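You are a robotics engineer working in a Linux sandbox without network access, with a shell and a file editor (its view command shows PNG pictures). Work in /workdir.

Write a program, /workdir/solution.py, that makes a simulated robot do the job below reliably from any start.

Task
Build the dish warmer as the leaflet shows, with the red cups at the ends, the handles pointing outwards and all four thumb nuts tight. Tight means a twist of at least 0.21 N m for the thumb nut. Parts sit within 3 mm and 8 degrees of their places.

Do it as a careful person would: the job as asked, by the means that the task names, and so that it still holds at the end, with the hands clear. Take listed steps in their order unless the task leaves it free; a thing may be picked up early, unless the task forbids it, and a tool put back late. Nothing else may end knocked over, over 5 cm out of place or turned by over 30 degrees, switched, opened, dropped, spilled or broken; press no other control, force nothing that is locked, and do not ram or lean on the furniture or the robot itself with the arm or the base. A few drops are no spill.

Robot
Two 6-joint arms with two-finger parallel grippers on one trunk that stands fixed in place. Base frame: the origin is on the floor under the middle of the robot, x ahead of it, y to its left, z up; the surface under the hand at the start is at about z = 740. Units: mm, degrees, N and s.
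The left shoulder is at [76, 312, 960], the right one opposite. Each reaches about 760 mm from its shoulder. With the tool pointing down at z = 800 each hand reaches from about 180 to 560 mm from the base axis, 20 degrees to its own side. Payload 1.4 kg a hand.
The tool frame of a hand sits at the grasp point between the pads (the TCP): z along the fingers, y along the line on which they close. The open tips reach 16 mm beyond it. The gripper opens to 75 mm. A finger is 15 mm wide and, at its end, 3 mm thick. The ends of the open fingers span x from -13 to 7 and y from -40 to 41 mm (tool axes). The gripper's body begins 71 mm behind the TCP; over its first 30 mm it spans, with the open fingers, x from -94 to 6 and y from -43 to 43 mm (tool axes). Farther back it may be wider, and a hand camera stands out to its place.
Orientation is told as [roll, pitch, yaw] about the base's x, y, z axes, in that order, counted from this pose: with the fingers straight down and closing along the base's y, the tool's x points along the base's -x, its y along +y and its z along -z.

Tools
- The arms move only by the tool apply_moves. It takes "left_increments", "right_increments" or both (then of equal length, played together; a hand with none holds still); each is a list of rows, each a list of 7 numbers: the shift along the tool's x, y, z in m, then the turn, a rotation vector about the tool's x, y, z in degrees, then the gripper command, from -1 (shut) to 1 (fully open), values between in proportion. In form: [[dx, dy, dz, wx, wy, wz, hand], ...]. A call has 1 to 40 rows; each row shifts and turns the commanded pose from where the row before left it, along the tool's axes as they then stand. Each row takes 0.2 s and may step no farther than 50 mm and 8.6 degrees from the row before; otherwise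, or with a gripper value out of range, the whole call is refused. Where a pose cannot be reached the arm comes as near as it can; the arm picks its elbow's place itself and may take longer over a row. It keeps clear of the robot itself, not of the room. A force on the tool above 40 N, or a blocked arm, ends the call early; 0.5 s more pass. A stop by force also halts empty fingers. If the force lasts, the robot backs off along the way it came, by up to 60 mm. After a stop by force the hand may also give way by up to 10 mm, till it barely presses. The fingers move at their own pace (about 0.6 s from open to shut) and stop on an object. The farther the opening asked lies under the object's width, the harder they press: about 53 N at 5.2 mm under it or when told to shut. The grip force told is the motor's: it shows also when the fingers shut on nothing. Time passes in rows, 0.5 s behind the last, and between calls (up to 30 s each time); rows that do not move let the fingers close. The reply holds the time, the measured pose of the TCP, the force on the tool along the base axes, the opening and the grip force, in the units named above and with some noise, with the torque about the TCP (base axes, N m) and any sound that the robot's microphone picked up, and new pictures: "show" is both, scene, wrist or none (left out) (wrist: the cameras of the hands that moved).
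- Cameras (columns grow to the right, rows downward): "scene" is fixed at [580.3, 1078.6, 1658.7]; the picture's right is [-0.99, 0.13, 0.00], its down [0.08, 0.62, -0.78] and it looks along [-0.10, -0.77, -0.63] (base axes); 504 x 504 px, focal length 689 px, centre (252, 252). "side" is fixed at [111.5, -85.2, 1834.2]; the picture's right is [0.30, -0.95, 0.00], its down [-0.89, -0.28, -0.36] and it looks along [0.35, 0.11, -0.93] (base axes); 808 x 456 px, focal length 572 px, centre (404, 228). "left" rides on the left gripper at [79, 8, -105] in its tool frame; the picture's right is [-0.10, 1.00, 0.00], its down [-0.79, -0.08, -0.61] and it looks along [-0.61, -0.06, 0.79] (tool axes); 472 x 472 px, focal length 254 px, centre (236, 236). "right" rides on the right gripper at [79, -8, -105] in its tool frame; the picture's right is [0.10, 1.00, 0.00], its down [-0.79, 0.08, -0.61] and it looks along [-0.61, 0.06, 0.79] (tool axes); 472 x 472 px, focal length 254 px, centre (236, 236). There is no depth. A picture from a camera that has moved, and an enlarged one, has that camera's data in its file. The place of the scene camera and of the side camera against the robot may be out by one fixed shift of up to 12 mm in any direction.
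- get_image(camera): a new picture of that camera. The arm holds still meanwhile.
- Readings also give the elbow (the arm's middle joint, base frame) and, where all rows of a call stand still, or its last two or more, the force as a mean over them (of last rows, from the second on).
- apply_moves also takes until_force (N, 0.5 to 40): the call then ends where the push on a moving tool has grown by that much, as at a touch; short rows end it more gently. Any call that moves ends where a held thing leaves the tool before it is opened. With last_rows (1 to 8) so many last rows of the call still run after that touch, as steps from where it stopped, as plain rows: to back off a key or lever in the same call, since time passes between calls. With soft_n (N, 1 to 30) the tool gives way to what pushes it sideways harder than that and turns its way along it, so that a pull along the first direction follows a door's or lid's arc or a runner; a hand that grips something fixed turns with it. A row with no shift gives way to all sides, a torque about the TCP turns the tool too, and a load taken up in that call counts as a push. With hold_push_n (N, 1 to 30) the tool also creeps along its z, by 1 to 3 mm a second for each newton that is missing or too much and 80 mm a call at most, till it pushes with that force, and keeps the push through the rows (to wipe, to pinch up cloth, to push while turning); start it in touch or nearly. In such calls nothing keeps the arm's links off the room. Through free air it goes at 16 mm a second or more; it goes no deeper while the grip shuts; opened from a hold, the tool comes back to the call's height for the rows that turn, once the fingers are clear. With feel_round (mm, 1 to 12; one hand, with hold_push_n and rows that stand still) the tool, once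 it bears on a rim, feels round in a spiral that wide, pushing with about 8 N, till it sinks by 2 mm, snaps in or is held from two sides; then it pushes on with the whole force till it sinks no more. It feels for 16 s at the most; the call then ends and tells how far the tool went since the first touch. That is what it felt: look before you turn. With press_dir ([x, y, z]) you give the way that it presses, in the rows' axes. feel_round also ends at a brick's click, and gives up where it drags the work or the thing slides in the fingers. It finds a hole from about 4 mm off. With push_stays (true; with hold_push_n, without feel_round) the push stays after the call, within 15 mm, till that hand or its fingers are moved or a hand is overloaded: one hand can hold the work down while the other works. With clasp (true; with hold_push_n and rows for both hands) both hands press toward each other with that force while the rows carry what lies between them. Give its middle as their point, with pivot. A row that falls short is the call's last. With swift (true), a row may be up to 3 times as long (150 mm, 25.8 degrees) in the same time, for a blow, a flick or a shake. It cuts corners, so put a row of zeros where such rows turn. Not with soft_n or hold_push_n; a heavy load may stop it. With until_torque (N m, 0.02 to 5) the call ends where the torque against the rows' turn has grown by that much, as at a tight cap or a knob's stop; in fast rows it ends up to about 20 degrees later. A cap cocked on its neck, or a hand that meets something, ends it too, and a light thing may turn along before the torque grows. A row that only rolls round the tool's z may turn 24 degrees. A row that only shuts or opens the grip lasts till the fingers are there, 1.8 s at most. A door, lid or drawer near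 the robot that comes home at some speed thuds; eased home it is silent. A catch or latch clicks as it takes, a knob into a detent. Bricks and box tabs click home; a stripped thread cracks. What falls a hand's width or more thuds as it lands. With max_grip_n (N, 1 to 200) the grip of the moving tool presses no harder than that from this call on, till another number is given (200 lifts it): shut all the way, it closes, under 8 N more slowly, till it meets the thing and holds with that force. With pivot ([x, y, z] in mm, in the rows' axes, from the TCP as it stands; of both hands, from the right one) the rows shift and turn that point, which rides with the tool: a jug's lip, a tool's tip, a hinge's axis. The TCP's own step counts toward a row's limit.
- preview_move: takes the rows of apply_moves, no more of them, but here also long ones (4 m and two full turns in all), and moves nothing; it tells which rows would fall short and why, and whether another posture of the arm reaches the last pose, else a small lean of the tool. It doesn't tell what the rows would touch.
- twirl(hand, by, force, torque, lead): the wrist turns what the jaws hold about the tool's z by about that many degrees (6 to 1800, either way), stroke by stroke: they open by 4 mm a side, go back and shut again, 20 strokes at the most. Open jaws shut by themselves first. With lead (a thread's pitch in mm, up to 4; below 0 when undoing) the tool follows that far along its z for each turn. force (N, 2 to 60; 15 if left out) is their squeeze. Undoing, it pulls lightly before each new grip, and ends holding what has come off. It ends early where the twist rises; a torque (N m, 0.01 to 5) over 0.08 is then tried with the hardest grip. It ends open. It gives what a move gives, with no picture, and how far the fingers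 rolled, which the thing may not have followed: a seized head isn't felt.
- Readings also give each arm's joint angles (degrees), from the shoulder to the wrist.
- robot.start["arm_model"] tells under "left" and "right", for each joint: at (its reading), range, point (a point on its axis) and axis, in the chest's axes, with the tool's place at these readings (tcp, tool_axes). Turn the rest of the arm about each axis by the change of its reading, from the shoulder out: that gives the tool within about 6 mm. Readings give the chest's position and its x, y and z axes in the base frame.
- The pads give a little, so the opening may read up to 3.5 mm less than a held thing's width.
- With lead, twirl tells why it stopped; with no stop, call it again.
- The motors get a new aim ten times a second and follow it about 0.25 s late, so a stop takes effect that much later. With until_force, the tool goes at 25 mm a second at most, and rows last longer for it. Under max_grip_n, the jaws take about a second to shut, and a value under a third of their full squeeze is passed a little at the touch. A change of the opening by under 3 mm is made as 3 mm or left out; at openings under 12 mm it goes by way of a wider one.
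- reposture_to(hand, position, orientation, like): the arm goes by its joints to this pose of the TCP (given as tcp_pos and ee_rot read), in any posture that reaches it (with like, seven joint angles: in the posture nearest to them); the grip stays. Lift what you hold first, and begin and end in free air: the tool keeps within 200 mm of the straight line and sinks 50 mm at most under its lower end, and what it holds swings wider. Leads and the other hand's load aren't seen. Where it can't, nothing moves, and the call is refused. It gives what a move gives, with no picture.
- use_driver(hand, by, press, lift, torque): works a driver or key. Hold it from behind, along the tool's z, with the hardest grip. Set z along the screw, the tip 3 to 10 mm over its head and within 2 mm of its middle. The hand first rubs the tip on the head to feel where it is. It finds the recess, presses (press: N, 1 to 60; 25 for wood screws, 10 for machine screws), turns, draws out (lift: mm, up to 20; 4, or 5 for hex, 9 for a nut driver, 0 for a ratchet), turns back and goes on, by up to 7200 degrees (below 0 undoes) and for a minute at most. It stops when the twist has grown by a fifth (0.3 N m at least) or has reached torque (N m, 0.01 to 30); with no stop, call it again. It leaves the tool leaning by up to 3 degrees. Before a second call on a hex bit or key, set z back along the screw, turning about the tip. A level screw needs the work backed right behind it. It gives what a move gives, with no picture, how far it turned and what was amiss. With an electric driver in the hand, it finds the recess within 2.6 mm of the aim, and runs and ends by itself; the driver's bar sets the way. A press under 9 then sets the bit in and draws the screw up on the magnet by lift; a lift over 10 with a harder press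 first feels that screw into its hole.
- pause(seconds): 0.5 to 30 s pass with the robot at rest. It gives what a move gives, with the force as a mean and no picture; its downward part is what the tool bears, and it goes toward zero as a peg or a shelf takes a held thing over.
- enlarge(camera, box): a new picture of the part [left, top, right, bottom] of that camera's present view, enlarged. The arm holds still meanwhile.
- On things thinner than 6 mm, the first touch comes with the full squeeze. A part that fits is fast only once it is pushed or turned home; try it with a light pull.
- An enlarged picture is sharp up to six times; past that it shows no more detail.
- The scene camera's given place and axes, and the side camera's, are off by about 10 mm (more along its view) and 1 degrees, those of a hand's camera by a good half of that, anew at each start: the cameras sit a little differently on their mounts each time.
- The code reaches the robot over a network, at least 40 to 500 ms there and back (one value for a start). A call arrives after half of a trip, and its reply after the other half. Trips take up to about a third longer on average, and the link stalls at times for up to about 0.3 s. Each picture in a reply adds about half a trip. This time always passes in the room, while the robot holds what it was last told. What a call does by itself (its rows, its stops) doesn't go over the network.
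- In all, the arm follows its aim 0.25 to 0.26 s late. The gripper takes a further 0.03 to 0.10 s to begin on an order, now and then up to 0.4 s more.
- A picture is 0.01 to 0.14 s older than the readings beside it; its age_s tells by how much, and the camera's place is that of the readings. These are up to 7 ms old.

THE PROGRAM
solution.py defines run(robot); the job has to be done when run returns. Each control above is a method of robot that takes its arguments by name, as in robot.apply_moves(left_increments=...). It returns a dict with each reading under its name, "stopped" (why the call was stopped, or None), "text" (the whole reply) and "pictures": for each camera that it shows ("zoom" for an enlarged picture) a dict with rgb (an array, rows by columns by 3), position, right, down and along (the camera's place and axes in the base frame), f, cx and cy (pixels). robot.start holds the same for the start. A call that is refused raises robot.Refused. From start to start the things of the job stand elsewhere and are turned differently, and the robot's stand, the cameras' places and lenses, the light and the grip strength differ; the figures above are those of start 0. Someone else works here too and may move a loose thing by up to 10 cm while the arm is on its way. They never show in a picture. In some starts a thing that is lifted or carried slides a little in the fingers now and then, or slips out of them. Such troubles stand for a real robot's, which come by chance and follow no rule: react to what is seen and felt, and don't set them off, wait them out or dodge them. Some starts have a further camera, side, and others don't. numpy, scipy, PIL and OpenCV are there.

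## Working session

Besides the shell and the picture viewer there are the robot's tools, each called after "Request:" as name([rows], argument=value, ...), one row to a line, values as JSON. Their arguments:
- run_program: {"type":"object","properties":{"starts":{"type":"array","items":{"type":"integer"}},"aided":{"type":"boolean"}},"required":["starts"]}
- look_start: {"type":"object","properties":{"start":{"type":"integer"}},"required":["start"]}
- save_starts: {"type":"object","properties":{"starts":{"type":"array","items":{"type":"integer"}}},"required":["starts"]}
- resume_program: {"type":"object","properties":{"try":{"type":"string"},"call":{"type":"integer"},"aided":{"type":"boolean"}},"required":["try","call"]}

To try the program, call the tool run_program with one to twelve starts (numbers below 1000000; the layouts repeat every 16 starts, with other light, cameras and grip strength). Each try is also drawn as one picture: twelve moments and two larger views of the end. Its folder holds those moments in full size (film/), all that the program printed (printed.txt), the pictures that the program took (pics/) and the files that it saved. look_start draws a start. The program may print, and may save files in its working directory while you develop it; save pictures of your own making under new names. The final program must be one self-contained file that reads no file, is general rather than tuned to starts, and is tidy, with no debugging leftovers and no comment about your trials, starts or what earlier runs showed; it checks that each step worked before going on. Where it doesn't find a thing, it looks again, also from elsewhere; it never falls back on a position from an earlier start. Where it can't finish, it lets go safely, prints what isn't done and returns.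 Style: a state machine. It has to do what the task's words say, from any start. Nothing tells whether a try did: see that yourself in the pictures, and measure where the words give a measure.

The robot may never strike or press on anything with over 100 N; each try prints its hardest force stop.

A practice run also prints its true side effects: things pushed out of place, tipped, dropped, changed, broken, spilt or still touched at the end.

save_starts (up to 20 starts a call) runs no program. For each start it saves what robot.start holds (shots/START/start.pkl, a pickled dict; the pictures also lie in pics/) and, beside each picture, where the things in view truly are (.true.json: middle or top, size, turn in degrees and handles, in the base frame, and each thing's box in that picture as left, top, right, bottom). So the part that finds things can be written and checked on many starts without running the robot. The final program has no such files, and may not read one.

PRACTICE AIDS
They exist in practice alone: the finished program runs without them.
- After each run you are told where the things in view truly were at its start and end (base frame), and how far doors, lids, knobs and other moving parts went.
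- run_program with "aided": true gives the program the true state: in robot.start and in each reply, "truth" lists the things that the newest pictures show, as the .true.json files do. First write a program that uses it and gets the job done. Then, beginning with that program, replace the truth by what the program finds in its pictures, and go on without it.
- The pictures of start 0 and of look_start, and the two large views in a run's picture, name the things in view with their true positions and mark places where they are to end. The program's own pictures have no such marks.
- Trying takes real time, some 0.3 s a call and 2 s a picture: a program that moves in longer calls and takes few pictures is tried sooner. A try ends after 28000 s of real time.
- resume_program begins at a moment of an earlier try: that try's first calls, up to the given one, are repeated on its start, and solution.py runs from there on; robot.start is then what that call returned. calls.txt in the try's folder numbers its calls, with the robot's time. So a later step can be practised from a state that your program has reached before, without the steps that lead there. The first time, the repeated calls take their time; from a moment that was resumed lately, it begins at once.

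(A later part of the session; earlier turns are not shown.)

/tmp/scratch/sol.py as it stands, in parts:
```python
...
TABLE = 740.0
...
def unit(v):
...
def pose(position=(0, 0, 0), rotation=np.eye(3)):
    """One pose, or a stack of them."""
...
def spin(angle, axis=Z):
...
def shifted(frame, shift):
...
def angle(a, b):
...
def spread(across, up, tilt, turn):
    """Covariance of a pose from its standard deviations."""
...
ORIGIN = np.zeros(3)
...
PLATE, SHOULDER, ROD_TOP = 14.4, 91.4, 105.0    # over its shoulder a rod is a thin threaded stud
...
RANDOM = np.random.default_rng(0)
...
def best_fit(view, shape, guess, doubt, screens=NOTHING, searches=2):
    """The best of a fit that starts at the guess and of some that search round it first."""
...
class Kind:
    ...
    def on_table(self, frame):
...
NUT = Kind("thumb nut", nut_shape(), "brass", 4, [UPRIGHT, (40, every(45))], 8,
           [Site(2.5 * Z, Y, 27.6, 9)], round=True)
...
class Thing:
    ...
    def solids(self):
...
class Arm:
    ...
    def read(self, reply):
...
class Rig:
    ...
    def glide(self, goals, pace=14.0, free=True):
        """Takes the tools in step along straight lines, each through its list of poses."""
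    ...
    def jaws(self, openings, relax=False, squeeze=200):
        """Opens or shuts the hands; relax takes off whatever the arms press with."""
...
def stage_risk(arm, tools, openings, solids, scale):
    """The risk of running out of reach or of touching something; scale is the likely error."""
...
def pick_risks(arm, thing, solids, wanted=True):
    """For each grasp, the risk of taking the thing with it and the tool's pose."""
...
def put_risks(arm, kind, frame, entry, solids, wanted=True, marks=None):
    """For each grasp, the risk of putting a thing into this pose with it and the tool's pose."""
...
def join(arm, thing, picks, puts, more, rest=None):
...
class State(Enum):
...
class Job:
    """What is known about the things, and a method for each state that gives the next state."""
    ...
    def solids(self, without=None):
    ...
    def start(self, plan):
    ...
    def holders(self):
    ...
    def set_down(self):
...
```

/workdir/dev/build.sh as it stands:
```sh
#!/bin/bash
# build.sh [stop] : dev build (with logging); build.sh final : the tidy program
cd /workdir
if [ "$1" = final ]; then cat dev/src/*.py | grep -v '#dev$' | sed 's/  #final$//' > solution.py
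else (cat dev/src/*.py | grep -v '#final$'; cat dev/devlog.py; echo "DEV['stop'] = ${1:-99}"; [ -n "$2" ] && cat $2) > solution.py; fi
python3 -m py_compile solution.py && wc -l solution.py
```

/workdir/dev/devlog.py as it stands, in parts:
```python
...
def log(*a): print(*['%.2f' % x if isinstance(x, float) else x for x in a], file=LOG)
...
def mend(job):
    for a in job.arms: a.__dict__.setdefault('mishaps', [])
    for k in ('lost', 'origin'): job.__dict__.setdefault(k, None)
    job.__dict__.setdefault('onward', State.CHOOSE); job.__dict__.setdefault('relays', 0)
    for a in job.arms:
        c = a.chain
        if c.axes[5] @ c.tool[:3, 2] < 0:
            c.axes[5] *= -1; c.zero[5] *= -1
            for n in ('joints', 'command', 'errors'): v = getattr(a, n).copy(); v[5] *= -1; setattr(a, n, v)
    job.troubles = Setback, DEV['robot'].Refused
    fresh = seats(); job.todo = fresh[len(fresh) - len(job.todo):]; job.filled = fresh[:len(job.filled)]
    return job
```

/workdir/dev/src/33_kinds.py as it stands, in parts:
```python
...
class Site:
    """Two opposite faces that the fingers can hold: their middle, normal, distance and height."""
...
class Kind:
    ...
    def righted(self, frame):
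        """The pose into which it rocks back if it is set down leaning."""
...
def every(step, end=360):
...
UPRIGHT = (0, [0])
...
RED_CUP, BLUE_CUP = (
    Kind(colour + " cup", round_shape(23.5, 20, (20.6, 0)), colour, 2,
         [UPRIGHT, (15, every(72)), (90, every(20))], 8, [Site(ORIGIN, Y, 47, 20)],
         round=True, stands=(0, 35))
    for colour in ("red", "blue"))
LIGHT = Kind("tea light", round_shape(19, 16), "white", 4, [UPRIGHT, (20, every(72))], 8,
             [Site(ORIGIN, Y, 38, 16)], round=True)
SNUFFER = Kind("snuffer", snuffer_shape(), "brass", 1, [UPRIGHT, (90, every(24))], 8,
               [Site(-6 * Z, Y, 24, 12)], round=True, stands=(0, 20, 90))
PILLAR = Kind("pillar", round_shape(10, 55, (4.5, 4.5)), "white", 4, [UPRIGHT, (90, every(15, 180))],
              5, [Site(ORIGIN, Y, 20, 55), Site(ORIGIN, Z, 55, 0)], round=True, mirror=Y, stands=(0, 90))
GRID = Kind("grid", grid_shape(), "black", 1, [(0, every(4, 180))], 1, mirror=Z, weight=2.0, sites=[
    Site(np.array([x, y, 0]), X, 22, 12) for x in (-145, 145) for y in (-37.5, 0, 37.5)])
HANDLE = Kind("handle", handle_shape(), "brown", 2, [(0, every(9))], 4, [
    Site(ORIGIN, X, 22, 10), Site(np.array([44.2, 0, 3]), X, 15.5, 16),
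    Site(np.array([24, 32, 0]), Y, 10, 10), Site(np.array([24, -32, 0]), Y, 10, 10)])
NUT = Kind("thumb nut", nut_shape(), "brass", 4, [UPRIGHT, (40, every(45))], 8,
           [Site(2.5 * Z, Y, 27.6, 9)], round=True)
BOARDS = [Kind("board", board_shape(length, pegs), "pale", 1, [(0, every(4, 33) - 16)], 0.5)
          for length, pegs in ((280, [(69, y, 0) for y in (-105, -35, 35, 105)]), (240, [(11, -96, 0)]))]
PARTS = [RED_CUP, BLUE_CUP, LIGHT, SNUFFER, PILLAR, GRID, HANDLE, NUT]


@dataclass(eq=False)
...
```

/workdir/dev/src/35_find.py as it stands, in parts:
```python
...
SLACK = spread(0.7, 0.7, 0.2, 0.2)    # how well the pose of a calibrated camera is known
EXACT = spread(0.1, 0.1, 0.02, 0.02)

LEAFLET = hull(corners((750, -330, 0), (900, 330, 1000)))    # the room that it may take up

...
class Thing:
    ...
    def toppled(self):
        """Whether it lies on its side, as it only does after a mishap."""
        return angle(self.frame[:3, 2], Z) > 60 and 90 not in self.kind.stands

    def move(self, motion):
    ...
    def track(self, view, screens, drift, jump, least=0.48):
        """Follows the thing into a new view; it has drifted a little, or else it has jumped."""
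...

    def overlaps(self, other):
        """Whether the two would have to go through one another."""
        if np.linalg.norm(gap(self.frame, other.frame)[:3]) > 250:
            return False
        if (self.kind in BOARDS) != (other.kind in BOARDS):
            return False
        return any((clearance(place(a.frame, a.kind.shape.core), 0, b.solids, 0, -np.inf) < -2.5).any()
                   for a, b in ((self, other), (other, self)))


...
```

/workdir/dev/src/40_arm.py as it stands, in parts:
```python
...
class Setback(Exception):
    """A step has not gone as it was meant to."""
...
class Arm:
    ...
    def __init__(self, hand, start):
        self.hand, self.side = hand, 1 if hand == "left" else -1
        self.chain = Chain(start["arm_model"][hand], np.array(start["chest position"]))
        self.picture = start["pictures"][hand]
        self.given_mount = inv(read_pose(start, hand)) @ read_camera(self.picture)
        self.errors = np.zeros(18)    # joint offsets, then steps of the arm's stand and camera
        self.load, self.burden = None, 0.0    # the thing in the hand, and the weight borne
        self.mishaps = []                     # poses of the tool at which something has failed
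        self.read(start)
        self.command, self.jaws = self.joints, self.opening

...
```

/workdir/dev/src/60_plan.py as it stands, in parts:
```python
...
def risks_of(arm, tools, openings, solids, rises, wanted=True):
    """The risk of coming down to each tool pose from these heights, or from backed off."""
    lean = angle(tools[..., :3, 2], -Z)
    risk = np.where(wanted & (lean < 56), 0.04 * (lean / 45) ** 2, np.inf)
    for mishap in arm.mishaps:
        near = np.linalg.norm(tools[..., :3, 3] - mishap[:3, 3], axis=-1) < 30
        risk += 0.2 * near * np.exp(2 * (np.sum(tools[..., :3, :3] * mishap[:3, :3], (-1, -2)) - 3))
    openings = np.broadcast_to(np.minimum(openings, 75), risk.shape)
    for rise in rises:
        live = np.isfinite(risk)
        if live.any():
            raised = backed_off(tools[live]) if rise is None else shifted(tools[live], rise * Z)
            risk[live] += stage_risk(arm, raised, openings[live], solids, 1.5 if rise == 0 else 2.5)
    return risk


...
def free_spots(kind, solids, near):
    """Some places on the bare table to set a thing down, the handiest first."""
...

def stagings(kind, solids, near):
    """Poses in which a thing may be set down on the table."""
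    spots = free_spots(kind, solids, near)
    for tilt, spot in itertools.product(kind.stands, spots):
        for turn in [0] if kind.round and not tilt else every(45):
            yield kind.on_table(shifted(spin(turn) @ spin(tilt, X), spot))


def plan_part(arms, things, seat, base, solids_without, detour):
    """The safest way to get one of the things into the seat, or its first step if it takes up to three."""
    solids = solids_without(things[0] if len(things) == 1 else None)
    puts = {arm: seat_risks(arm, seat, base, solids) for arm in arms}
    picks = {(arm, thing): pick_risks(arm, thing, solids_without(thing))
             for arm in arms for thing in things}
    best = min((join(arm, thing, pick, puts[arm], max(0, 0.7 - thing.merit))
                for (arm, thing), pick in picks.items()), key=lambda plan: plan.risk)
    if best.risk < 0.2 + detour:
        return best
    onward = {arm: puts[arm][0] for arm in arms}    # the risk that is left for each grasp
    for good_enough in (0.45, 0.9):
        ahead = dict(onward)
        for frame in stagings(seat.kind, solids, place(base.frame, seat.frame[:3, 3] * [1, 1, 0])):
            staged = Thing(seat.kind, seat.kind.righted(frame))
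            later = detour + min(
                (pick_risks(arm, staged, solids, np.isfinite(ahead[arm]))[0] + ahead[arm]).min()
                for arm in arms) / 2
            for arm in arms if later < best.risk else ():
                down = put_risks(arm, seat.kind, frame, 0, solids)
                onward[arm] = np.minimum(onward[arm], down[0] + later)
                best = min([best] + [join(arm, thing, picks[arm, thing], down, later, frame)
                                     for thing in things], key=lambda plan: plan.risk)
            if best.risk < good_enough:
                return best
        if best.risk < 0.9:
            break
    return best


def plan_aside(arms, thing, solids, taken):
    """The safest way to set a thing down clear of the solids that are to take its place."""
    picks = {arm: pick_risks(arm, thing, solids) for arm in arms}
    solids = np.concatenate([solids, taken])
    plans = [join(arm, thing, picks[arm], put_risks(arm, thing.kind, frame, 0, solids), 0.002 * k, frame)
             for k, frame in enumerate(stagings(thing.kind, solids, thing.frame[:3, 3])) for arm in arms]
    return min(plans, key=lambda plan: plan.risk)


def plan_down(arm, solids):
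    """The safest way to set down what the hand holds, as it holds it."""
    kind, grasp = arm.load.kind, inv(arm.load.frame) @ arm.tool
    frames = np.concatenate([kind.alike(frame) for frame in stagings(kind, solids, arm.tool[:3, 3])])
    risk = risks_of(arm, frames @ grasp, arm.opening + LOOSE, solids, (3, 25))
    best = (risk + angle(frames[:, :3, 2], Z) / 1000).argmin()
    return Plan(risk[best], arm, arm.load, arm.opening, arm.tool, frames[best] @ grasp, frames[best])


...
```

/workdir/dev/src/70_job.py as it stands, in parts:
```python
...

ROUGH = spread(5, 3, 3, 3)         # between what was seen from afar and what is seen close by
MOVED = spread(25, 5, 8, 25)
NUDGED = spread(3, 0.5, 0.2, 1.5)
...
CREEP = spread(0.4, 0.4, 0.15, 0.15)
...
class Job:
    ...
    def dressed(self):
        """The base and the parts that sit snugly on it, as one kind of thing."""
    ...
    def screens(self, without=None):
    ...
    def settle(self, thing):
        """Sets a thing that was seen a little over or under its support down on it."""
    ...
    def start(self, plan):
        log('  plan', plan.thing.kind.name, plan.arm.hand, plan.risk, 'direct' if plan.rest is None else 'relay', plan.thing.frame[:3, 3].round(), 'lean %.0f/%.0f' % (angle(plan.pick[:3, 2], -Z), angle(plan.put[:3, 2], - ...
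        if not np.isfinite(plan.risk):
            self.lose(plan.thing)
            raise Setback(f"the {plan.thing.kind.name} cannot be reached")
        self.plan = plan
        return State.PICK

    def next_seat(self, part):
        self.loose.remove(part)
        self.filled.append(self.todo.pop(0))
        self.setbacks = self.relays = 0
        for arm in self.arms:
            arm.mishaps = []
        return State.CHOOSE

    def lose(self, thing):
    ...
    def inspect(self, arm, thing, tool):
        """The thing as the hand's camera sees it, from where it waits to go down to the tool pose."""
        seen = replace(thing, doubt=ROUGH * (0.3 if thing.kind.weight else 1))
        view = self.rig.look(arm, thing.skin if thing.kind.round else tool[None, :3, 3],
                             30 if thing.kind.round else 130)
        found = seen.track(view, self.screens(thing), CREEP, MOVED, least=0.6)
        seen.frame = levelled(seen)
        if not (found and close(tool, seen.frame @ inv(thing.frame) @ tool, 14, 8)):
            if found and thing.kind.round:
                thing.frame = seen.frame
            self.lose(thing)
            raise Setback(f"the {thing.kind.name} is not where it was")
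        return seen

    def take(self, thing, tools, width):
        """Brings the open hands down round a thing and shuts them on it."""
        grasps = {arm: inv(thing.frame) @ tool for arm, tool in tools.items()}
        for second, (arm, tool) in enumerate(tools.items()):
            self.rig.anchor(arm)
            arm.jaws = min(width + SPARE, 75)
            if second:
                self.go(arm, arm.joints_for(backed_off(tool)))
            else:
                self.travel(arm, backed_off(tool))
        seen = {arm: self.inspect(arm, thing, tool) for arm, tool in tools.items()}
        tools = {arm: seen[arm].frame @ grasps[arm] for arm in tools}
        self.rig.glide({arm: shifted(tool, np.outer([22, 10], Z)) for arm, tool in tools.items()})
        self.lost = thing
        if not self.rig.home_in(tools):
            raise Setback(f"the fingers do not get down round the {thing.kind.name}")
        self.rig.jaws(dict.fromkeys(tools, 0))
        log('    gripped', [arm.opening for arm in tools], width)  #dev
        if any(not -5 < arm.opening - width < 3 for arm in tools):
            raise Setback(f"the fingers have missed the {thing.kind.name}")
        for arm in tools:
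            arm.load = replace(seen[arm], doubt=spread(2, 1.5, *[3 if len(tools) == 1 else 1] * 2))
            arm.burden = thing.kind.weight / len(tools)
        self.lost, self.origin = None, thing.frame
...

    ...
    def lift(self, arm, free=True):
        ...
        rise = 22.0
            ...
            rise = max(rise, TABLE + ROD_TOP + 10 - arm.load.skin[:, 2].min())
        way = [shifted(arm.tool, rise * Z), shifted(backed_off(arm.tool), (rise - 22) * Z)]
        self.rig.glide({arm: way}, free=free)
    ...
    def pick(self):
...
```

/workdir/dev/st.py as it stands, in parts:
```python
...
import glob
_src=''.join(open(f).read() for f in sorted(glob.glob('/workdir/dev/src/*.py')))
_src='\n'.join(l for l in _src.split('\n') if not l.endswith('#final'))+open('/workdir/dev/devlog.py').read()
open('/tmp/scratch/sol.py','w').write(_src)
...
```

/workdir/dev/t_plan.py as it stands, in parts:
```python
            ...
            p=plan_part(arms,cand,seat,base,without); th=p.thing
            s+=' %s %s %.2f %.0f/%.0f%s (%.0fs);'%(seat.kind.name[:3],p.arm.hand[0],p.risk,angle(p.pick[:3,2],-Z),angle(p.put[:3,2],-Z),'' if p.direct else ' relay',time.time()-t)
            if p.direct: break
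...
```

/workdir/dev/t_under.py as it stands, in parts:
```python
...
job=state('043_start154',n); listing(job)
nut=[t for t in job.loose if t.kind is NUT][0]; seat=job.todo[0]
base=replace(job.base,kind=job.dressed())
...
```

View /tmp/v.png

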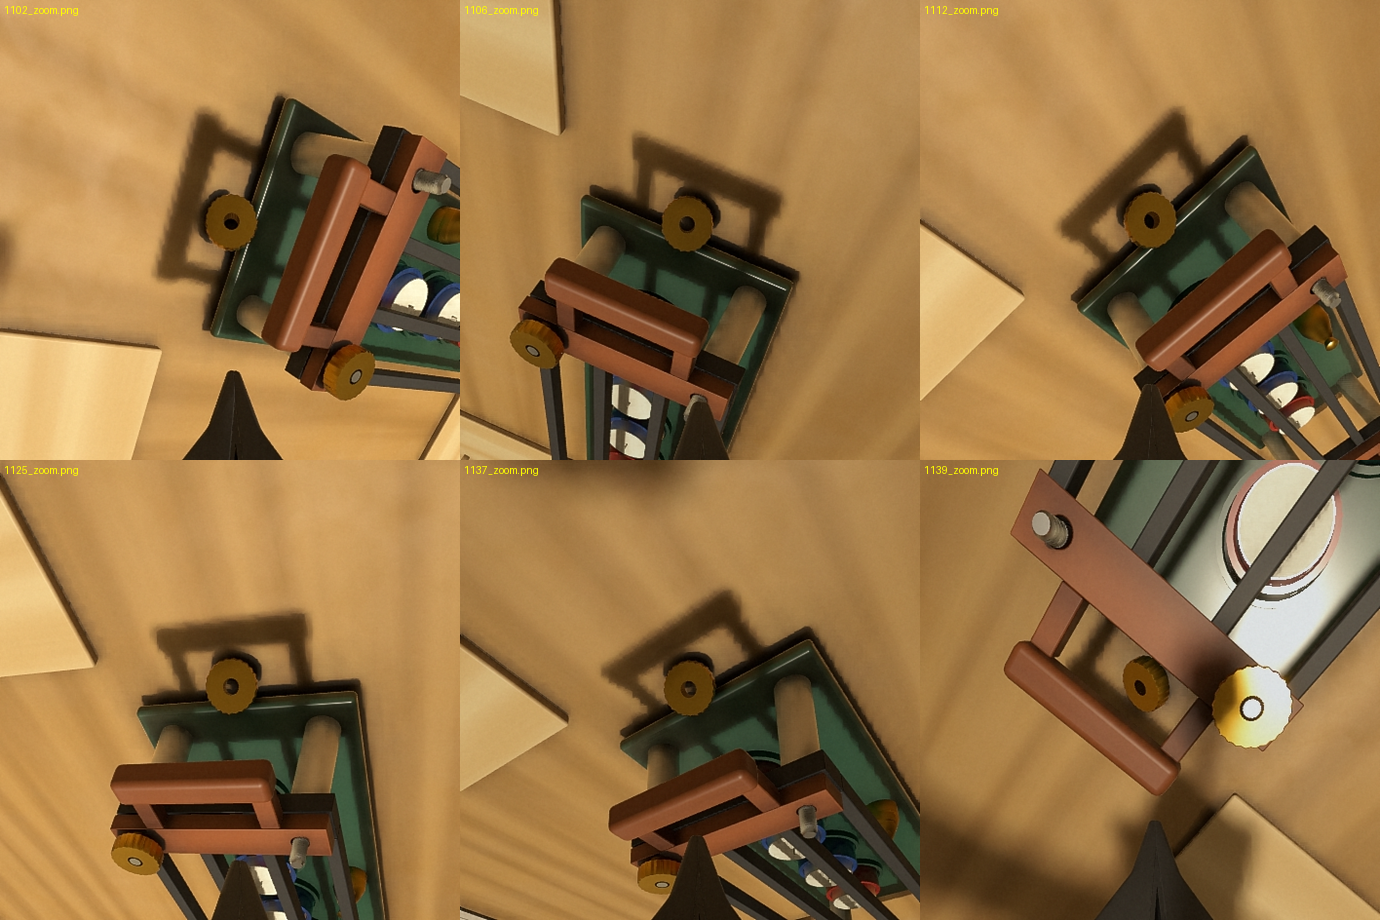

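```bash
cd /workdir; cat > dev/t_under2.py <<'E'
exec(open('/workdir/dev/t_under.py').read().split('for x,y')[0])
for w in (1,0.5,0.0):
  def backed_off(tools): return shifted(tools, 22 * Z + 45 * unit(w*Z - tools[..., :3, 2]))
  print('w',w)
  for x,y,t in [(179,0,0),(176,0,39),(183,0,0),(-179,0,0),(179,30,0),(179,50,0),(0,79,0),(0,-79,0),(100,-79,0),(155,0,-1),(100,50,-1),(0,50,-1),(-100,-45,-1)]:
    nut.frame=job.base.frame@(NUT.on_table(pose((x,y,7))@spin(t,Y)) if t>=0 else pose((x,y,TABLE+PLATE+7))); nut.frame=shifted(nut.frame,-TABLE*Z)
    pk=[pick_risks(a,nut,job.solids(nut)) for a in job.arms]
    print('  ',(x,y,t),nut.frame[:3,3].round(),[(round(float(p[0].min()),2),round(angle(p[1][p[0].argmin()][:3,2],-Z))) for p in pk])
E
python3 dev/t_under2.py
```

```text
base [347.  -5. 740.] -90
  thumb nut 0.78 [ 417. -214.  750.] tilt 38 head -93 [-0.6   0.15  0.78]
  board 0.71 [ 522. -320.  748.] tilt 0 head 0 [ 0. -0.  1.]
  board 0.7 [523. 333. 748.] tilt 0 head 0 [-0.  0.  1.]
w 1
   (179, 0, 0) [ 347. -184.  747.] [(inf, 0), (inf, 0)]
   (176, 0, 39) [ 347. -181.  750.] [(inf, 39), (inf, 39)]
   (183, 0, 0) [ 347. -188.  747.] [(inf, 0), (inf, 0)]
   (-179, 0, 0) [348. 174. 747.] [(inf, 0), (inf, 0)]
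   (179, 30, 0) [ 377. -184.  747.] [(inf, 0), (inf, 0)]
   (179, 50, 0) [ 397. -184.  747.] [(inf, 0), (inf, 0)]
   (0, 79, 0) [426.  -5. 747.] [(0.29, 0), (0.27, 0)]
   (0, -79, 0) [268.  -4. 747.] [(inf, 0), (inf, 0)]
   (100, -79, 0) [ 268. -104.  747.] [(0.99, 8), (inf, 0)]
   (155, 0, -1) [ 347. -160.  761.] [(inf, 0), (inf, 0)]
   (100, 50, -1) [ 397. -105.  761.] [(inf, 0), (inf, 0)]
   (0, 50, -1) [397.  -5. 761.] [(inf, 0), (inf, 0)]
   (-100, -45, -1) [303.  96. 761.] [(inf, 0), (inf, 0)]
w 0.5
   (179, 0, 0) [ 347. -184.  747.] [(inf, 0), (inf, 0)]
   (176, 0, 39) [ 347. -181.  750.] [(inf, 39), (inf, 39)]
   (183, 0, 0) [ 347. -188.  747.] [(inf, 0), (0.45, 38)]
   (-179, 0, 0) [348. 174. 747.] [(inf, 0), (inf, 0)]
   (179, 30, 0) [ 377. -184.  747.] [(inf, 0), (0.82, 30)]
   (179, 50, 0) [ 397. -184.  747.] [(inf, 0), (0.57, 30)]
   (0, 79, 0) [426.  -5. 747.] [(0.29, 0), (0.27, 0)]
   (0, -79, 0) [268.  -4. 747.] [(inf, 0), (inf, 0)]
   (100, -79, 0) [ 268. -104.  747.] [(1.0, 8), (inf, 0)]
   (155, 0, -1) [ 347. -160.  761.] [(inf, 0), (inf, 0)]
   (100, 50, -1) [ 397. -105.  761.] [(inf, 0), (inf, 0)]
   (0, 50, -1) [397.  -5. 761.] [(inf, 0), (inf, 0)]
   (-100, -45, -1) [303.  96. 761.] [(inf, 0), (inf, 0)]
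w 0.0
   (179, 0, 0) [ 347. -184.  747.] [(inf, 0), (0.39, 38)]
   (176, 0, 39) [ 347. -181.  750.] [(inf, 39), (0.34, 39)]
   (183, 0, 0) [ 347. -188.  747.] [(inf, 0), (0.28, 38)]
   (-179, 0, 0) [348. 174. 747.] [(0.44, 37), (inf, 0)]
   (179, 30, 0) [ 377. -184.  747.] [(inf, 0), (0.3, 38)]
   (179, 50, 0) [ 397. -184.  747.] [(inf, 0), (0.33, 30)]
   (0, 79, 0) [426.  -5. 747.] [(0.29, 0), (0.27, 0)]
   (0, -79, 0) [268.  -4. 747.] [(inf, 0), (inf, 0)]
   (100, -79, 0) [ 268. -104.  747.] [(1.02, 8), (inf, 0)]
   (155, 0, -1) [ 347. -160.  761.] [(inf, 0), (inf, 0)]
   (100, 50, -1) [ 397. -105.  761.] [(inf, 0), (inf, 0)]
   (0, 50, -1) [397.  -5. 761.] [(inf, 0), (inf, 0)]
   (-100, -45, -1) [303.  96. 761.] [(inf, 0), (inf, 0)]
```

```bash
cd /workdir; grep -n "backed_off\|stagings\|\.stands\|toppled" dev/src/*.py | cut -c1-170; python3 - <<'E'
def sub(f,old,new,n=1):
    p='/workdir/dev/src/'+f; s=open(p).read(); assert s.count(old)==n,(f,old,s.count(old)); open(p,'w').write(s.replace(old,new))
# kinds
sub('33_kinds.py','''         [UPRIGHT, (15, every(72)), (90, every(20))], 8, [Site(ORIGIN, Y, 47, 20)],
         round=True, stands=(0, 35))''','''         [UPRIGHT, (15, every(72)), (90, every(20))], 8, [Site(ORIGIN, Y, 47, 20)], round=True)''')
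sub('33_kinds.py','''"white", 4, [UPRIGHT, (20, every(72))], 8,
             [Site(ORIGIN, Y, 38, 16)], round=True)''','''"white", 4,
             [UPRIGHT, (20, every(72)), (90, every(20, 180))], 8, [Site(ORIGIN, Y, 38, 16)], round=True)''')
sub('33_kinds.py','''"brass", 4, [UPRIGHT, (40, every(45))], 8,
           [Site(2.5 * Z, Y, 27.6, 9)], round=True)''','''"brass", 4, [UPRIGHT, (40, every(45)), (90, every(24)), (180, [0])], 8,
           [Site(2.5 * Z, Y, 27.6, 9)], round=True)''')
sub('33_kinds.py','''PARTS = [RED_CUP, BLUE_CUP, LIGHT, SNUFFER, PILLAR, GRID, HANDLE, NUT]
''','''PARTS = [RED_CUP, BLUE_CUP, LIGHT, SNUFFER, PILLAR, GRID, HANDLE, NUT]
TWO_FACED = [RED_CUP, BLUE_CUP, NUT]    # from afar, these look much the same either way up
''')
# things
sub('35_find.py','''        """Whether it lies on its side, as it only does after a mishap."""
        return angle(self.frame[:3, 2], Z) > 60 and 90 not in self.kind.stands
''','''        """Whether it lies on its side or upside down, as it only does after a mishap."""
        return angle(self.frame[:3, 2], Z) > 60 and 90 not in self.kind.stands

    @property
    def stands(self):
        """The tilts at which it may be set down; a toppled thing is righted bit by bit."""
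        return self.kind.stands + ((30, 90) if self.toppled else ())
''')
sub('35_find.py','''    def overlaps(self, other):
''','''    def turn_over(self, view, screens):
        """Takes the thing to lie the other way up if a close view shows that clearly; says if so."""
        own, other = (best_fit(view, self.kind.shape, frame, ROUGH, screens, 3)
                      for frame in (self.frame, self.frame @ spin(180, Y)))
        log('    way up', self.kind.name, 'own %.2f %.0f other %.2f %.0f' % (own.support, own.evidence, other.support, other.evidence))  #dev
        if other.support < 0.62 or other.support * other.evidence < 1.15 * own.support * own.evidence:
            return False
        self.frame, self.merit = other.frame, other.support
        return True

    def overlaps(self, other):
''')
sub('35_find.py','''EXACT = spread(0.1, 0.1, 0.02, 0.02)
''','''EXACT = spread(0.1, 0.1, 0.02, 0.02)
ROUGH = spread(5, 3, 3, 3)            # between what was seen from afar and what is seen close by
''')
sub('70_job.py','''ROUGH = spread(5, 3, 3, 3)         # between what was seen from afar and what is seen close by
MOVED =''','''# By how much a thing's pose may change between two looks.
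MOVED =''')
# plans
sub('60_plan.py','''def backed_off(tools):
    """Where the hand waits and looks before it goes down to these poses."""
    return shifted(tools, 22 * Z + 45 * unit(Z - tools[..., :3, 2]))
''','''def backed_off(arm, tools):
    """Where the hand waits and looks before it goes down to these poses."""
    return shifted(tools, 22 * Z + 45 * unit((0 if arm.ducks else Z) - tools[..., :3, 2]))
''')
sub('60_plan.py','backed_off(tools[live])','backed_off(arm, tools[live])',2)
sub('70_job.py','backed_off(tool)','backed_off(arm, tool)',2)
sub('70_job.py','backed_off(arm.tool)','backed_off(arm, arm.tool)',2)
sub('60_plan.py','''def stagings(kind, solids, near):
    """Poses in which a thing may be set down on the table."""
    spots = free_spots(kind, solids, near)
    for tilt, spot in itertools.product(kind.stands, spots):
        for turn in [0] if kind.round and not tilt else every(45):
            yield kind.on_table(shifted(spin(turn) @ spin(tilt, X), spot))
''','''def stagings(thing, solids, near):
    """Poses in which a thing may be set down on the table."""
    kind = thing.kind
    for tilt, spot in itertools.product(thing.stands, free_spots(kind, solids, near)):
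        for turn in [0] if kind.round and not tilt else every(45):
            yield kind.on_table(shifted(spin(turn) @ spin(tilt, X), spot))
''')
sub('60_plan.py','''    for good_enough in (0.45, 0.9):
        ahead = dict(onward)
        for frame in stagings(seat.kind, solids, place''','''    worst = max(things, key=lambda thing: thing.toppled)
    for good_enough in (0.45, 0.9):
        ahead = dict(onward)
        for frame in stagings(worst, solids, place''')
sub('60_plan.py','stagings(thing.kind, solids,','stagings(thing, solids,')
sub('60_plan.py','stagings(kind, solids, arm.tool','stagings(arm.load, solids, arm.tool')
sub('40_arm.py','''        self.mishaps = []                     # poses of the tool at which something has failed
''','''        self.mishaps = []                     # poses of the tool at which something has failed
        self.ducks = False                    # whether it comes in low, to reach under something
''')
sub('70_job.py','''        if not np.isfinite(plan.risk):
            self.lose(plan.thing)
            raise Setback(f"the {plan.thing.kind.name} cannot be reached")''','''        if not np.isfinite(plan.risk):
            for arm in self.arms:
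                arm.ducks = not arm.ducks
            self.lose(plan.thing)
            raise Setback(f"the {plan.thing.kind.name} cannot be reached")''')
sub('70_job.py','''            arm.mishaps = []
''','''            arm.mishaps, arm.ducks = [], False
''')
sub('70_job.py','''        found = seen.track(view, self.screens(thing), CREEP, MOVED, least=0.6)
        seen.frame''','''        found = seen.track(view, self.screens(thing), CREEP, MOVED, least=0.6)
        if thing.kind in TWO_FACED and seen.turn_over(view, self.screens(thing)):
            thing.frame, thing.merit = seen.frame, seen.merit
            self.settle(thing)
            raise Setback(f"the {thing.kind.name} lies the other way up")
        seen.frame''')
p='/workdir/dev/devlog.py'; s=open(p).read()
s=s.replace("a.__dict__.setdefault('mishaps', [])","a.__dict__.setdefault('mishaps', []); a.__dict__.setdefault('ducks', False)"); open(p,'w').write(s)
E
cat > dev/t_upset.py <<'E'
exec(open('/workdir/dev/t_under.py').read().split('for x,y')[0])
DEV['dry']=True
def chain(job,t):
    out=[]; seat=job.todo[0]; base=replace(job.base,kind=job.dressed())
    for k in range(6):
        t0=time.time(); p=plan_part(job.arms,[t],seat,base,job.solids,0.15*(1+k))
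        out.append('%s %.2f %.0f/%.0f%s (%.0fs)'%(p.arm.hand[0],p.risk,angle(p.pick[:3,2],-Z),angle(p.put[:3,2],-Z),'' if p.rest is None else ' ->tilt %.0f at %s'%(angle(p.rest[:3,2],Z),p.rest[:2,3].round()),time.time()-t0))
        if p.rest is None or not np.isfinite(p.risk): break
        t.frame=t.kind.righted(p.rest)
    return out
for x,y,z,tilt,h in [(420,-260,0,180,0),(480,-380,8,180,0),(560,-300,8,180,0),(300,-400,0,180,0),(420,-260,0,90,0),(420,-260,0,90,90),(480,-380,8,90,180),(560,-300,8,90,270),(560,-300,8,90,90)]:
    nut.frame=shifted(NUT.on_table(pose((x,y,0))@spin(h)@spin(tilt,X)),z*Z)
    print((x,y,z,tilt,h),chain(job,nut),flush=True)
E
python3 dev/t_upset.py
```

```text
dev/src/35_find.py:34:    def toppled(self):
dev/src/35_find.py:36:        return angle(self.frame[:3, 2], Z) > 60 and 90 not in self.kind.stands
dev/src/35_find.py:76:        self.merit = sums[0] / sums[1] - 0.06 * self.toppled
dev/src/60_plan.py:39:def backed_off(tools):
dev/src/60_plan.py:68:            raised = backed_off(tools[live]) if rise is None else shifted(tools[live], rise * Z)
dev/src/60_plan.py:112:        eyes = place(backed_off(tools[live]), arm.mount[:3, 3])
dev/src/60_plan.py:171:def stagings(kind, solids, near):
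dev/src/60_plan.py:174:    for tilt, spot in itertools.product(kind.stands, spots):
dev/src/60_plan.py:192:        for frame in stagings(seat.kind, solids, place(base.frame, seat.frame[:3, 3] * [1, 1, 0])):
dev/src/60_plan.py:214:             for k, frame in enumerate(stagings(thing.kind, solids, thing.frame[:3, 3])) for arm in arms]
dev/src/60_plan.py:221:    frames = np.concatenate([kind.alike(frame) for frame in stagings(kind, solids, arm.tool[:3, 3])])
dev/src/70_job.py:264:            if (found and len(views) >= (4 if found[0].toppled else 2)
dev/src/70_job.py:358:                self.go(arm, arm.joints_for(backed_off(tool)))
dev/src/70_job.py:360:                self.travel(arm, backed_off(tool))
dev/src/70_job.py:399:        way = [shifted(arm.tool, rise * Z), shifted(backed_off(arm.tool), (rise - 22) * Z)]
dev/src/70_job.py:722:            way = [shifted(arm.tool, 25 * Z), shifted(backed_off(arm.tool), 15 * Z)]
base [347.  -5. 740.] -90
  thumb nut 0.78 [ 417. -214.  750.] tilt 38 head -93 [-0.6   0.15  0.78]
  board 0.71 [ 522. -320.  748.] tilt 0 head 0 [ 0. -0.  1.]
  board 0.7 [523. 333. 748.] tilt 0 head 0 [-0.  0.  1.]
(420, -260, 0, 180, 0) ['l inf 180/0 (21s)']
(480, -380, 8, 180, 0) ['r 0.70 37/53 ->tilt 90 at [480.  30.] (9s)', 'l 0.16 45/45 (0s)']
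(560, -300, 8, 180, 0) ['r 0.72 38/53 ->tilt 90 at [480.  30.] (9s)', 'l 0.16 45/45 (0s)']
(300, -400, 0, 180, 0) ['r 0.70 37/53 ->tilt 90 at [480.  30.] (9s)', 'l 0.16 45/45 (0s)']
(420, -260, 0, 90, 0) ['r 0.31 47/45 (0s)']
(420, -260, 0, 90, 90) ['r 0.35 15/15 ->tilt 90 at [ 480. -120.] (8s)', 'l 0.18 45/45 (0s)']
(480, -380, 8, 90, 180) ['r 0.15 45/45 (0s)']
(560, -300, 8, 90, 270) ['r 0.15 45/45 (0s)']
(560, -300, 8, 90, 90) ['r 0.32 23/23 ->tilt 90 at [ 480. -120.] (8s)', 'l 0.18 45/45 (0s)']
```

```bash
cd /workdir; cat > dev/upset.py <<'E'

# dev only: upsets parts on purpose, then forgets them. UPSETS[seat index] = 90, 180 or 'drop'
DEV['done'] = set()
_choose = Job.choose
def _lay(job, thing, tilt, near):
    solids = job.solids(thing); kind = thing.kind
    picks = {arm: pick_risks(arm, thing, solids) for arm in job.arms}; plans = []
    for spot in free_spots(kind, solids, near)[:3]:
        for turn in every(45) if tilt % 180 else [0]:
            frame = kind.on_table(shifted(spin(turn) @ spin(tilt, X), spot))
            plans += [join(arm, thing, picks[arm], put_risks(arm, kind, frame, 0, solids, np.isfinite(picks[arm][0])), 0.03 * RANDOM.random(), frame) for arm in job.arms]
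    job.start(min(plans, key=lambda p: p.risk)); arm = job.plan.arm
    job.pick(); held = arm.load; job.set_down(); return held
def choose(self):
    k = len(self.filled); how = UPSETS.get(k)
    if how and k not in DEV['done'] and self.todo and not self.lost and not self.holders():
        state = _choose(self)
        if state is not State.PICK: return state
        DEV['done'].add(k); thing = self.plan.thing
        log('UPSET', k, thing.kind.name, how)
        if how == 'drop':
            arm = self.plan.arm; self.pick()
            for _ in range(20):
                tool = shifted(arm.tool @ spin(RANDOM.uniform(-45, 45), Y) @ spin(RANDOM.uniform(-25, 25), X), RANDOM.uniform(-25, 5) * Z)
                if np.isfinite(stage_risk(arm, tool[None], np.array([75.]), self.solids(), 2.5)[0]): self.rig.glide({arm: [tool]}, free=False); break
            held = arm.load; arm.load = None
            self.rig.jaws({arm: min(75, arm.opening + 12)}); self.rig.jaws({arm: 0}); arm.load = held
            raise Setback('dropped on purpose')
        near = thing.frame[:3, 3] * [0.8, 1, 1]
        for tilt in (90, 180)[:how // 90]:
            thing = _lay(self, thing, tilt, near)
        log('UPSET laid', thing.frame[:3, 3], thing.frame[:3, 2])
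        self.lose(thing); thing.frame = pose(thing.frame[:3, 3] + [15, -10, 50]); self.relays = 0
        raise Setback('upset on purpose')
    return _choose(self)
Job.choose = choose
E
(cat dev/upset.py; echo "UPSETS = {16: 180, 17: 90, 18: 180, 19: 'drop'}") > /tmp/extra.py; dev/build.sh 99 /tmp/extra.py; grep -n -A1 "== CHOOSE" runs/043_start154/log.txt | grep -B1 "plan thumb nut" | head -3
```

```text
2577 solution.py
856:== CHOOSE call 483 t 964.10 cpu 92.72
857-  plan thumb nut right 0.12 direct [ 448. -290.  755.] lean 30/30 put [393. 138. 860.]
--
```

```bash
cd /workdir; echo /workdir/runs/043_start154/state0483.pkl > dev/resume.txt
```

```text
(no output)
```

Request:
resume_program(try="043_start154", call=483)

```text
start 154: the program ran to its end; ended at 2225 s after 548 calls; force stops 0; side effects: none; picture: runs/046_start154/film.png
truly, at the start (base frame, mm): warmer base middle [497.0, 0.0, 792.0], turned -91.0 degrees; top grid middle [651.0, -14.0, 746.0], turned -94.0 degrees; candle cup middle [348.0, 285.0, 750.0], turned 8.0 degrees; tea light middle [536.0, 440.0, 756.0], turned -90.0 degrees; candle cup middle [458.0, 408.0, 758.0], turned 91.0 degrees; tea light middle [563.0, 373.0, 756.0], turned -84.0 degrees; candle cup middle [420.0, 212.0, 755.0], turned 172.0 degrees; tea light middle [536.0, 300.0, 756.0], turned -90.0 degrees; candle cup middle [464.0, 300.0, 758.0], turned -90.0 degrees; tea light middle [536.0, 230.0, 756.0], turned -90.0 degrees; china pillar middle [611.0, 416.0, 775.0], turned 119.0 degrees; china pillar middle [661.0, 365.0, 749.0], turned 88.0 degrees; china pillar middle [614.0, 301.0, 775.0], turned 84.0 degrees; china pillar middle [669.0, 227.0, 749.0], turned -84.0 degrees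; wooden handle middle [542.0, -234.0, 756.0], turned 87.0 degrees; wooden handle middle [558.0, -328.0, 756.0], turned -90.0 degrees
truly, at the end (base frame, mm): warmer base middle [356.0, 0.0, 792.0], turned -91.0 degrees; top grid middle [356.0, 0.0, 815.0], turned -90.0 degrees; candle cup middle [368.0, -91.0, 764.0], turned 67.0 degrees; tea light middle [369.0, -31.0, 774.0], turned -4.0 degrees; candle cup middle [369.0, 30.0, 764.0], turned 42.0 degrees; tea light middle [367.0, -90.0, 774.0], turned -161.0 degrees; candle cup middle [369.0, -30.0, 764.0], turned 17.0 degrees; tea light middle [369.0, 90.0, 774.0], turned -109.0 degrees; candle cup middle [369.0, 91.0, 764.0], turned 56.0 degrees; tea light middle [370.0, 30.0, 774.0], turned -127.0 degrees; china pillar middle [312.0, 145.0, 781.0], turned -5.0 degrees; china pillar middle [311.0, -144.0, 781.0], turned 105.0 degrees; china pillar middle [403.0, 144.0, 781.0], turned 136.0 degrees; china pillar middle [400.0, -145.0, 781.0], turned -52.0 degrees; wooden handle middle [359.0, 165.0, 829.0], turned 89.0 degrees; wooden handle middle [355.0, -165.0, 829.0], turned -91.0 degrees
The dish warmer is built, and its four nuts are tight.
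```

```bash
cd /workdir; cat > dev/dg.sh <<'E'
#!/bin/bash
grep -nE "SETBACK|CRASH|UPSET|  plan |way up|gripped|searched|found|checked|== SURVEY|!!" /workdir/runs/$1/log.txt | sed 's/np.float64//g; s/array//g' | cut -c1-${2:-170}
E
chmod +x dev/dg.sh; dev/dg.sh 046_start154
```

```text
2:  plan thumb nut right 0.12 direct [ 448. -290.  755.] lean 30/30 put [393. 138. 860.]
3:UPSET 16 thumb nut 180
4:  plan thumb nut right 0.19 relay [ 448. -290.  755.] lean 52/37 put [ 345. -296.  763.]
7:    way up thumb nut own 0.90 114 other 0.57 65
10:    gripped [26.2] 27.60
18:  plan thumb nut left inf relay [ 346. -283.  754.] lean 90/180 put [ 345. -285.  729.]
19:SETBACK the thumb nut cannot be reached
26:  searched thumb nut [((0.58), ([ 348., -283.,  754.]), 91)]
29:  searched thumb nut [((0.66), ([ 348., -283.,  753.]), 90)]
32:  searched thumb nut [((0.69), ([ 347., -284.,  753.]), 90)]
35:  searched thumb nut [((0.71), ([ 348., -284.,  753.]), 90)]
37:  plan thumb nut right 0.12 direct [ 470. -408.  755.] lean 30/30 put [393. 138. 860.]
41:    way up thumb nut own 0.83 102 other 0.56 64
44:    gripped [26.2] 27.60
69:  checked thumb nut True [-0.69 -1.29  8.11  0.27  0.22 -0.  ]
130:    !! apply_moves stopped in row 12 (left hand): the held thing left the tool; the commanded pose is now the measured one | left joints allow a turn about the tool's
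139:  plan thumb nut right 0.19 direct [ 415. -409.  748.] lean 2/7 put [307. 145. 861.]
140:UPSET 17 thumb nut 90
141:  plan thumb nut right 0.37 relay [ 415. -409.  748.] lean 53/37 put [ 330. -405.  763.]
145:    way up thumb nut own 0.83 104 other 0.49 56
149:    gripped [25.8] 27.60
157:UPSET laid [ 329.95 -391.    753.7 ] [ 0. -1. -0.]
158:SETBACK upset on purpose
165:  searched thumb nut [((0.62), ([ 331., -392.,  754.]), 90)]
168:  searched thumb nut [((0.68), ([ 330., -392.,  755.]), 90)]
171:  searched thumb nut [((0.7), ([ 330., -392.,  754.]), 89)]
174:  searched thumb nut [((0.72), ([ 330., -392.,  754.]), 90)]
176:  plan thumb nut right 0.20 direct [ 417. -214.  750.] lean 12/45 put [312. 138. 859.]
180:    way up thumb nut own 0.76 78 other 0.50 43
183:    gripped [26.2] 27.60
258:  checked thumb nut True [-0.72  0.56 10.14 -0.88 -0.74 -0.  ]
320:    !! apply_moves stopped in row 5 (left hand): the torque grew by the amount asked; the commanded pose is now the measured one | left joints allow a turn about the 
331:  plan thumb nut right 0.23 direct [ 330. -392.  754.] lean 37/52 put [ 386. -139.  857.]
332:UPSET 18 thumb nut 180
333:  plan thumb nut right 0.07 relay [ 330. -392.  754.] lean 7/7 put [ 334. -394.  765.]
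337:    way up thumb nut own 0.81 90 other 0.49 62
340:    gripped [26.6] 27.60
348:  plan thumb nut left inf relay [ 330. -390.  754.] lean 90/180 put [ 330. -390.  729.]
349:SETBACK the thumb nut cannot be reached
356:  searched thumb nut [((0.67), ([ 329., -394.,  753.]), 90)]
359:  searched thumb nut [((0.68), ([ 327., -400.,  750.]), 88)]
362:  searched thumb nut [((0.64), ([ 326., -400.,  750.]), 88)]
365:  searched thumb nut [((0.67), ([ 327., -399.,  750.]), 89)]
367:  plan thumb nut right 0.37 direct [ 348. -284.  754.] lean 47/45 put [ 393. -153.  859.]
371:    way up thumb nut own 0.75 80 other 0.46 53
374:    gripped [26.6] 27.60
399:  checked thumb nut True [-0.21 -0.28  8.01  0.04 -0.56  0.  ]
454:    !! apply_moves stopped in row 13 (right hand): the held thing left the tool; the commanded pose is now the measured one | right joints allow a turn about the tool
473:  plan thumb nut right 0.28 relay [ 327. -399.  754.] lean 22/39 put [ 479. -125.  762.]
474:UPSET 19 thumb nut drop
477:    way up thumb nut own 0.90 26 other 0.49 30
480:    gripped [26.2] 27.60
485:SETBACK dropped on purpose
492:  searched thumb nut [((0.65), ([ 202., -547.,  755.]), 39)]
495:  searched thumb nut [((0.65), ([ 202., -547.,  755.]), 39)]
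497:  plan thumb nut right 0.09 direct [ 202. -547.  750.] lean 17/22 put [ 303. -152.  859.]
501:    way up thumb nut own 0.20 25 other 0.18 21
502:SETBACK the thumb nut is not where it was
509:  searched thumb nut [((0.64), ([ 300., -408.,  756.]), 93)]
512:  searched thumb nut [((0.64), ([ 300., -408.,  756.]), 93)]
515:  searched thumb nut [((0.64), ([ 300., -408.,  756.]), 93)]
518:  searched thumb nut [((0.66), ([ 301., -407.,  756.]), 93)]
520:  plan thumb nut right 0.38 relay [ 301. -407.  754.] lean 8/8 put [ 480. -119.  765.]
524:    way up thumb nut own 0.78 99 other 0.48 54
527:    gripped [27.0] 27.60
537:  plan thumb nut right 0.26 direct [ 480. -119.  754.] lean 45/45 put [ 306. -156.  859.]
541:    way up thumb nut own 0.77 83 other 0.51 58
544:    gripped [26.2] 27.60
569:  checked thumb nut True [-0.58 -1.08  9.6   1.41  0.36  0.  ]
```

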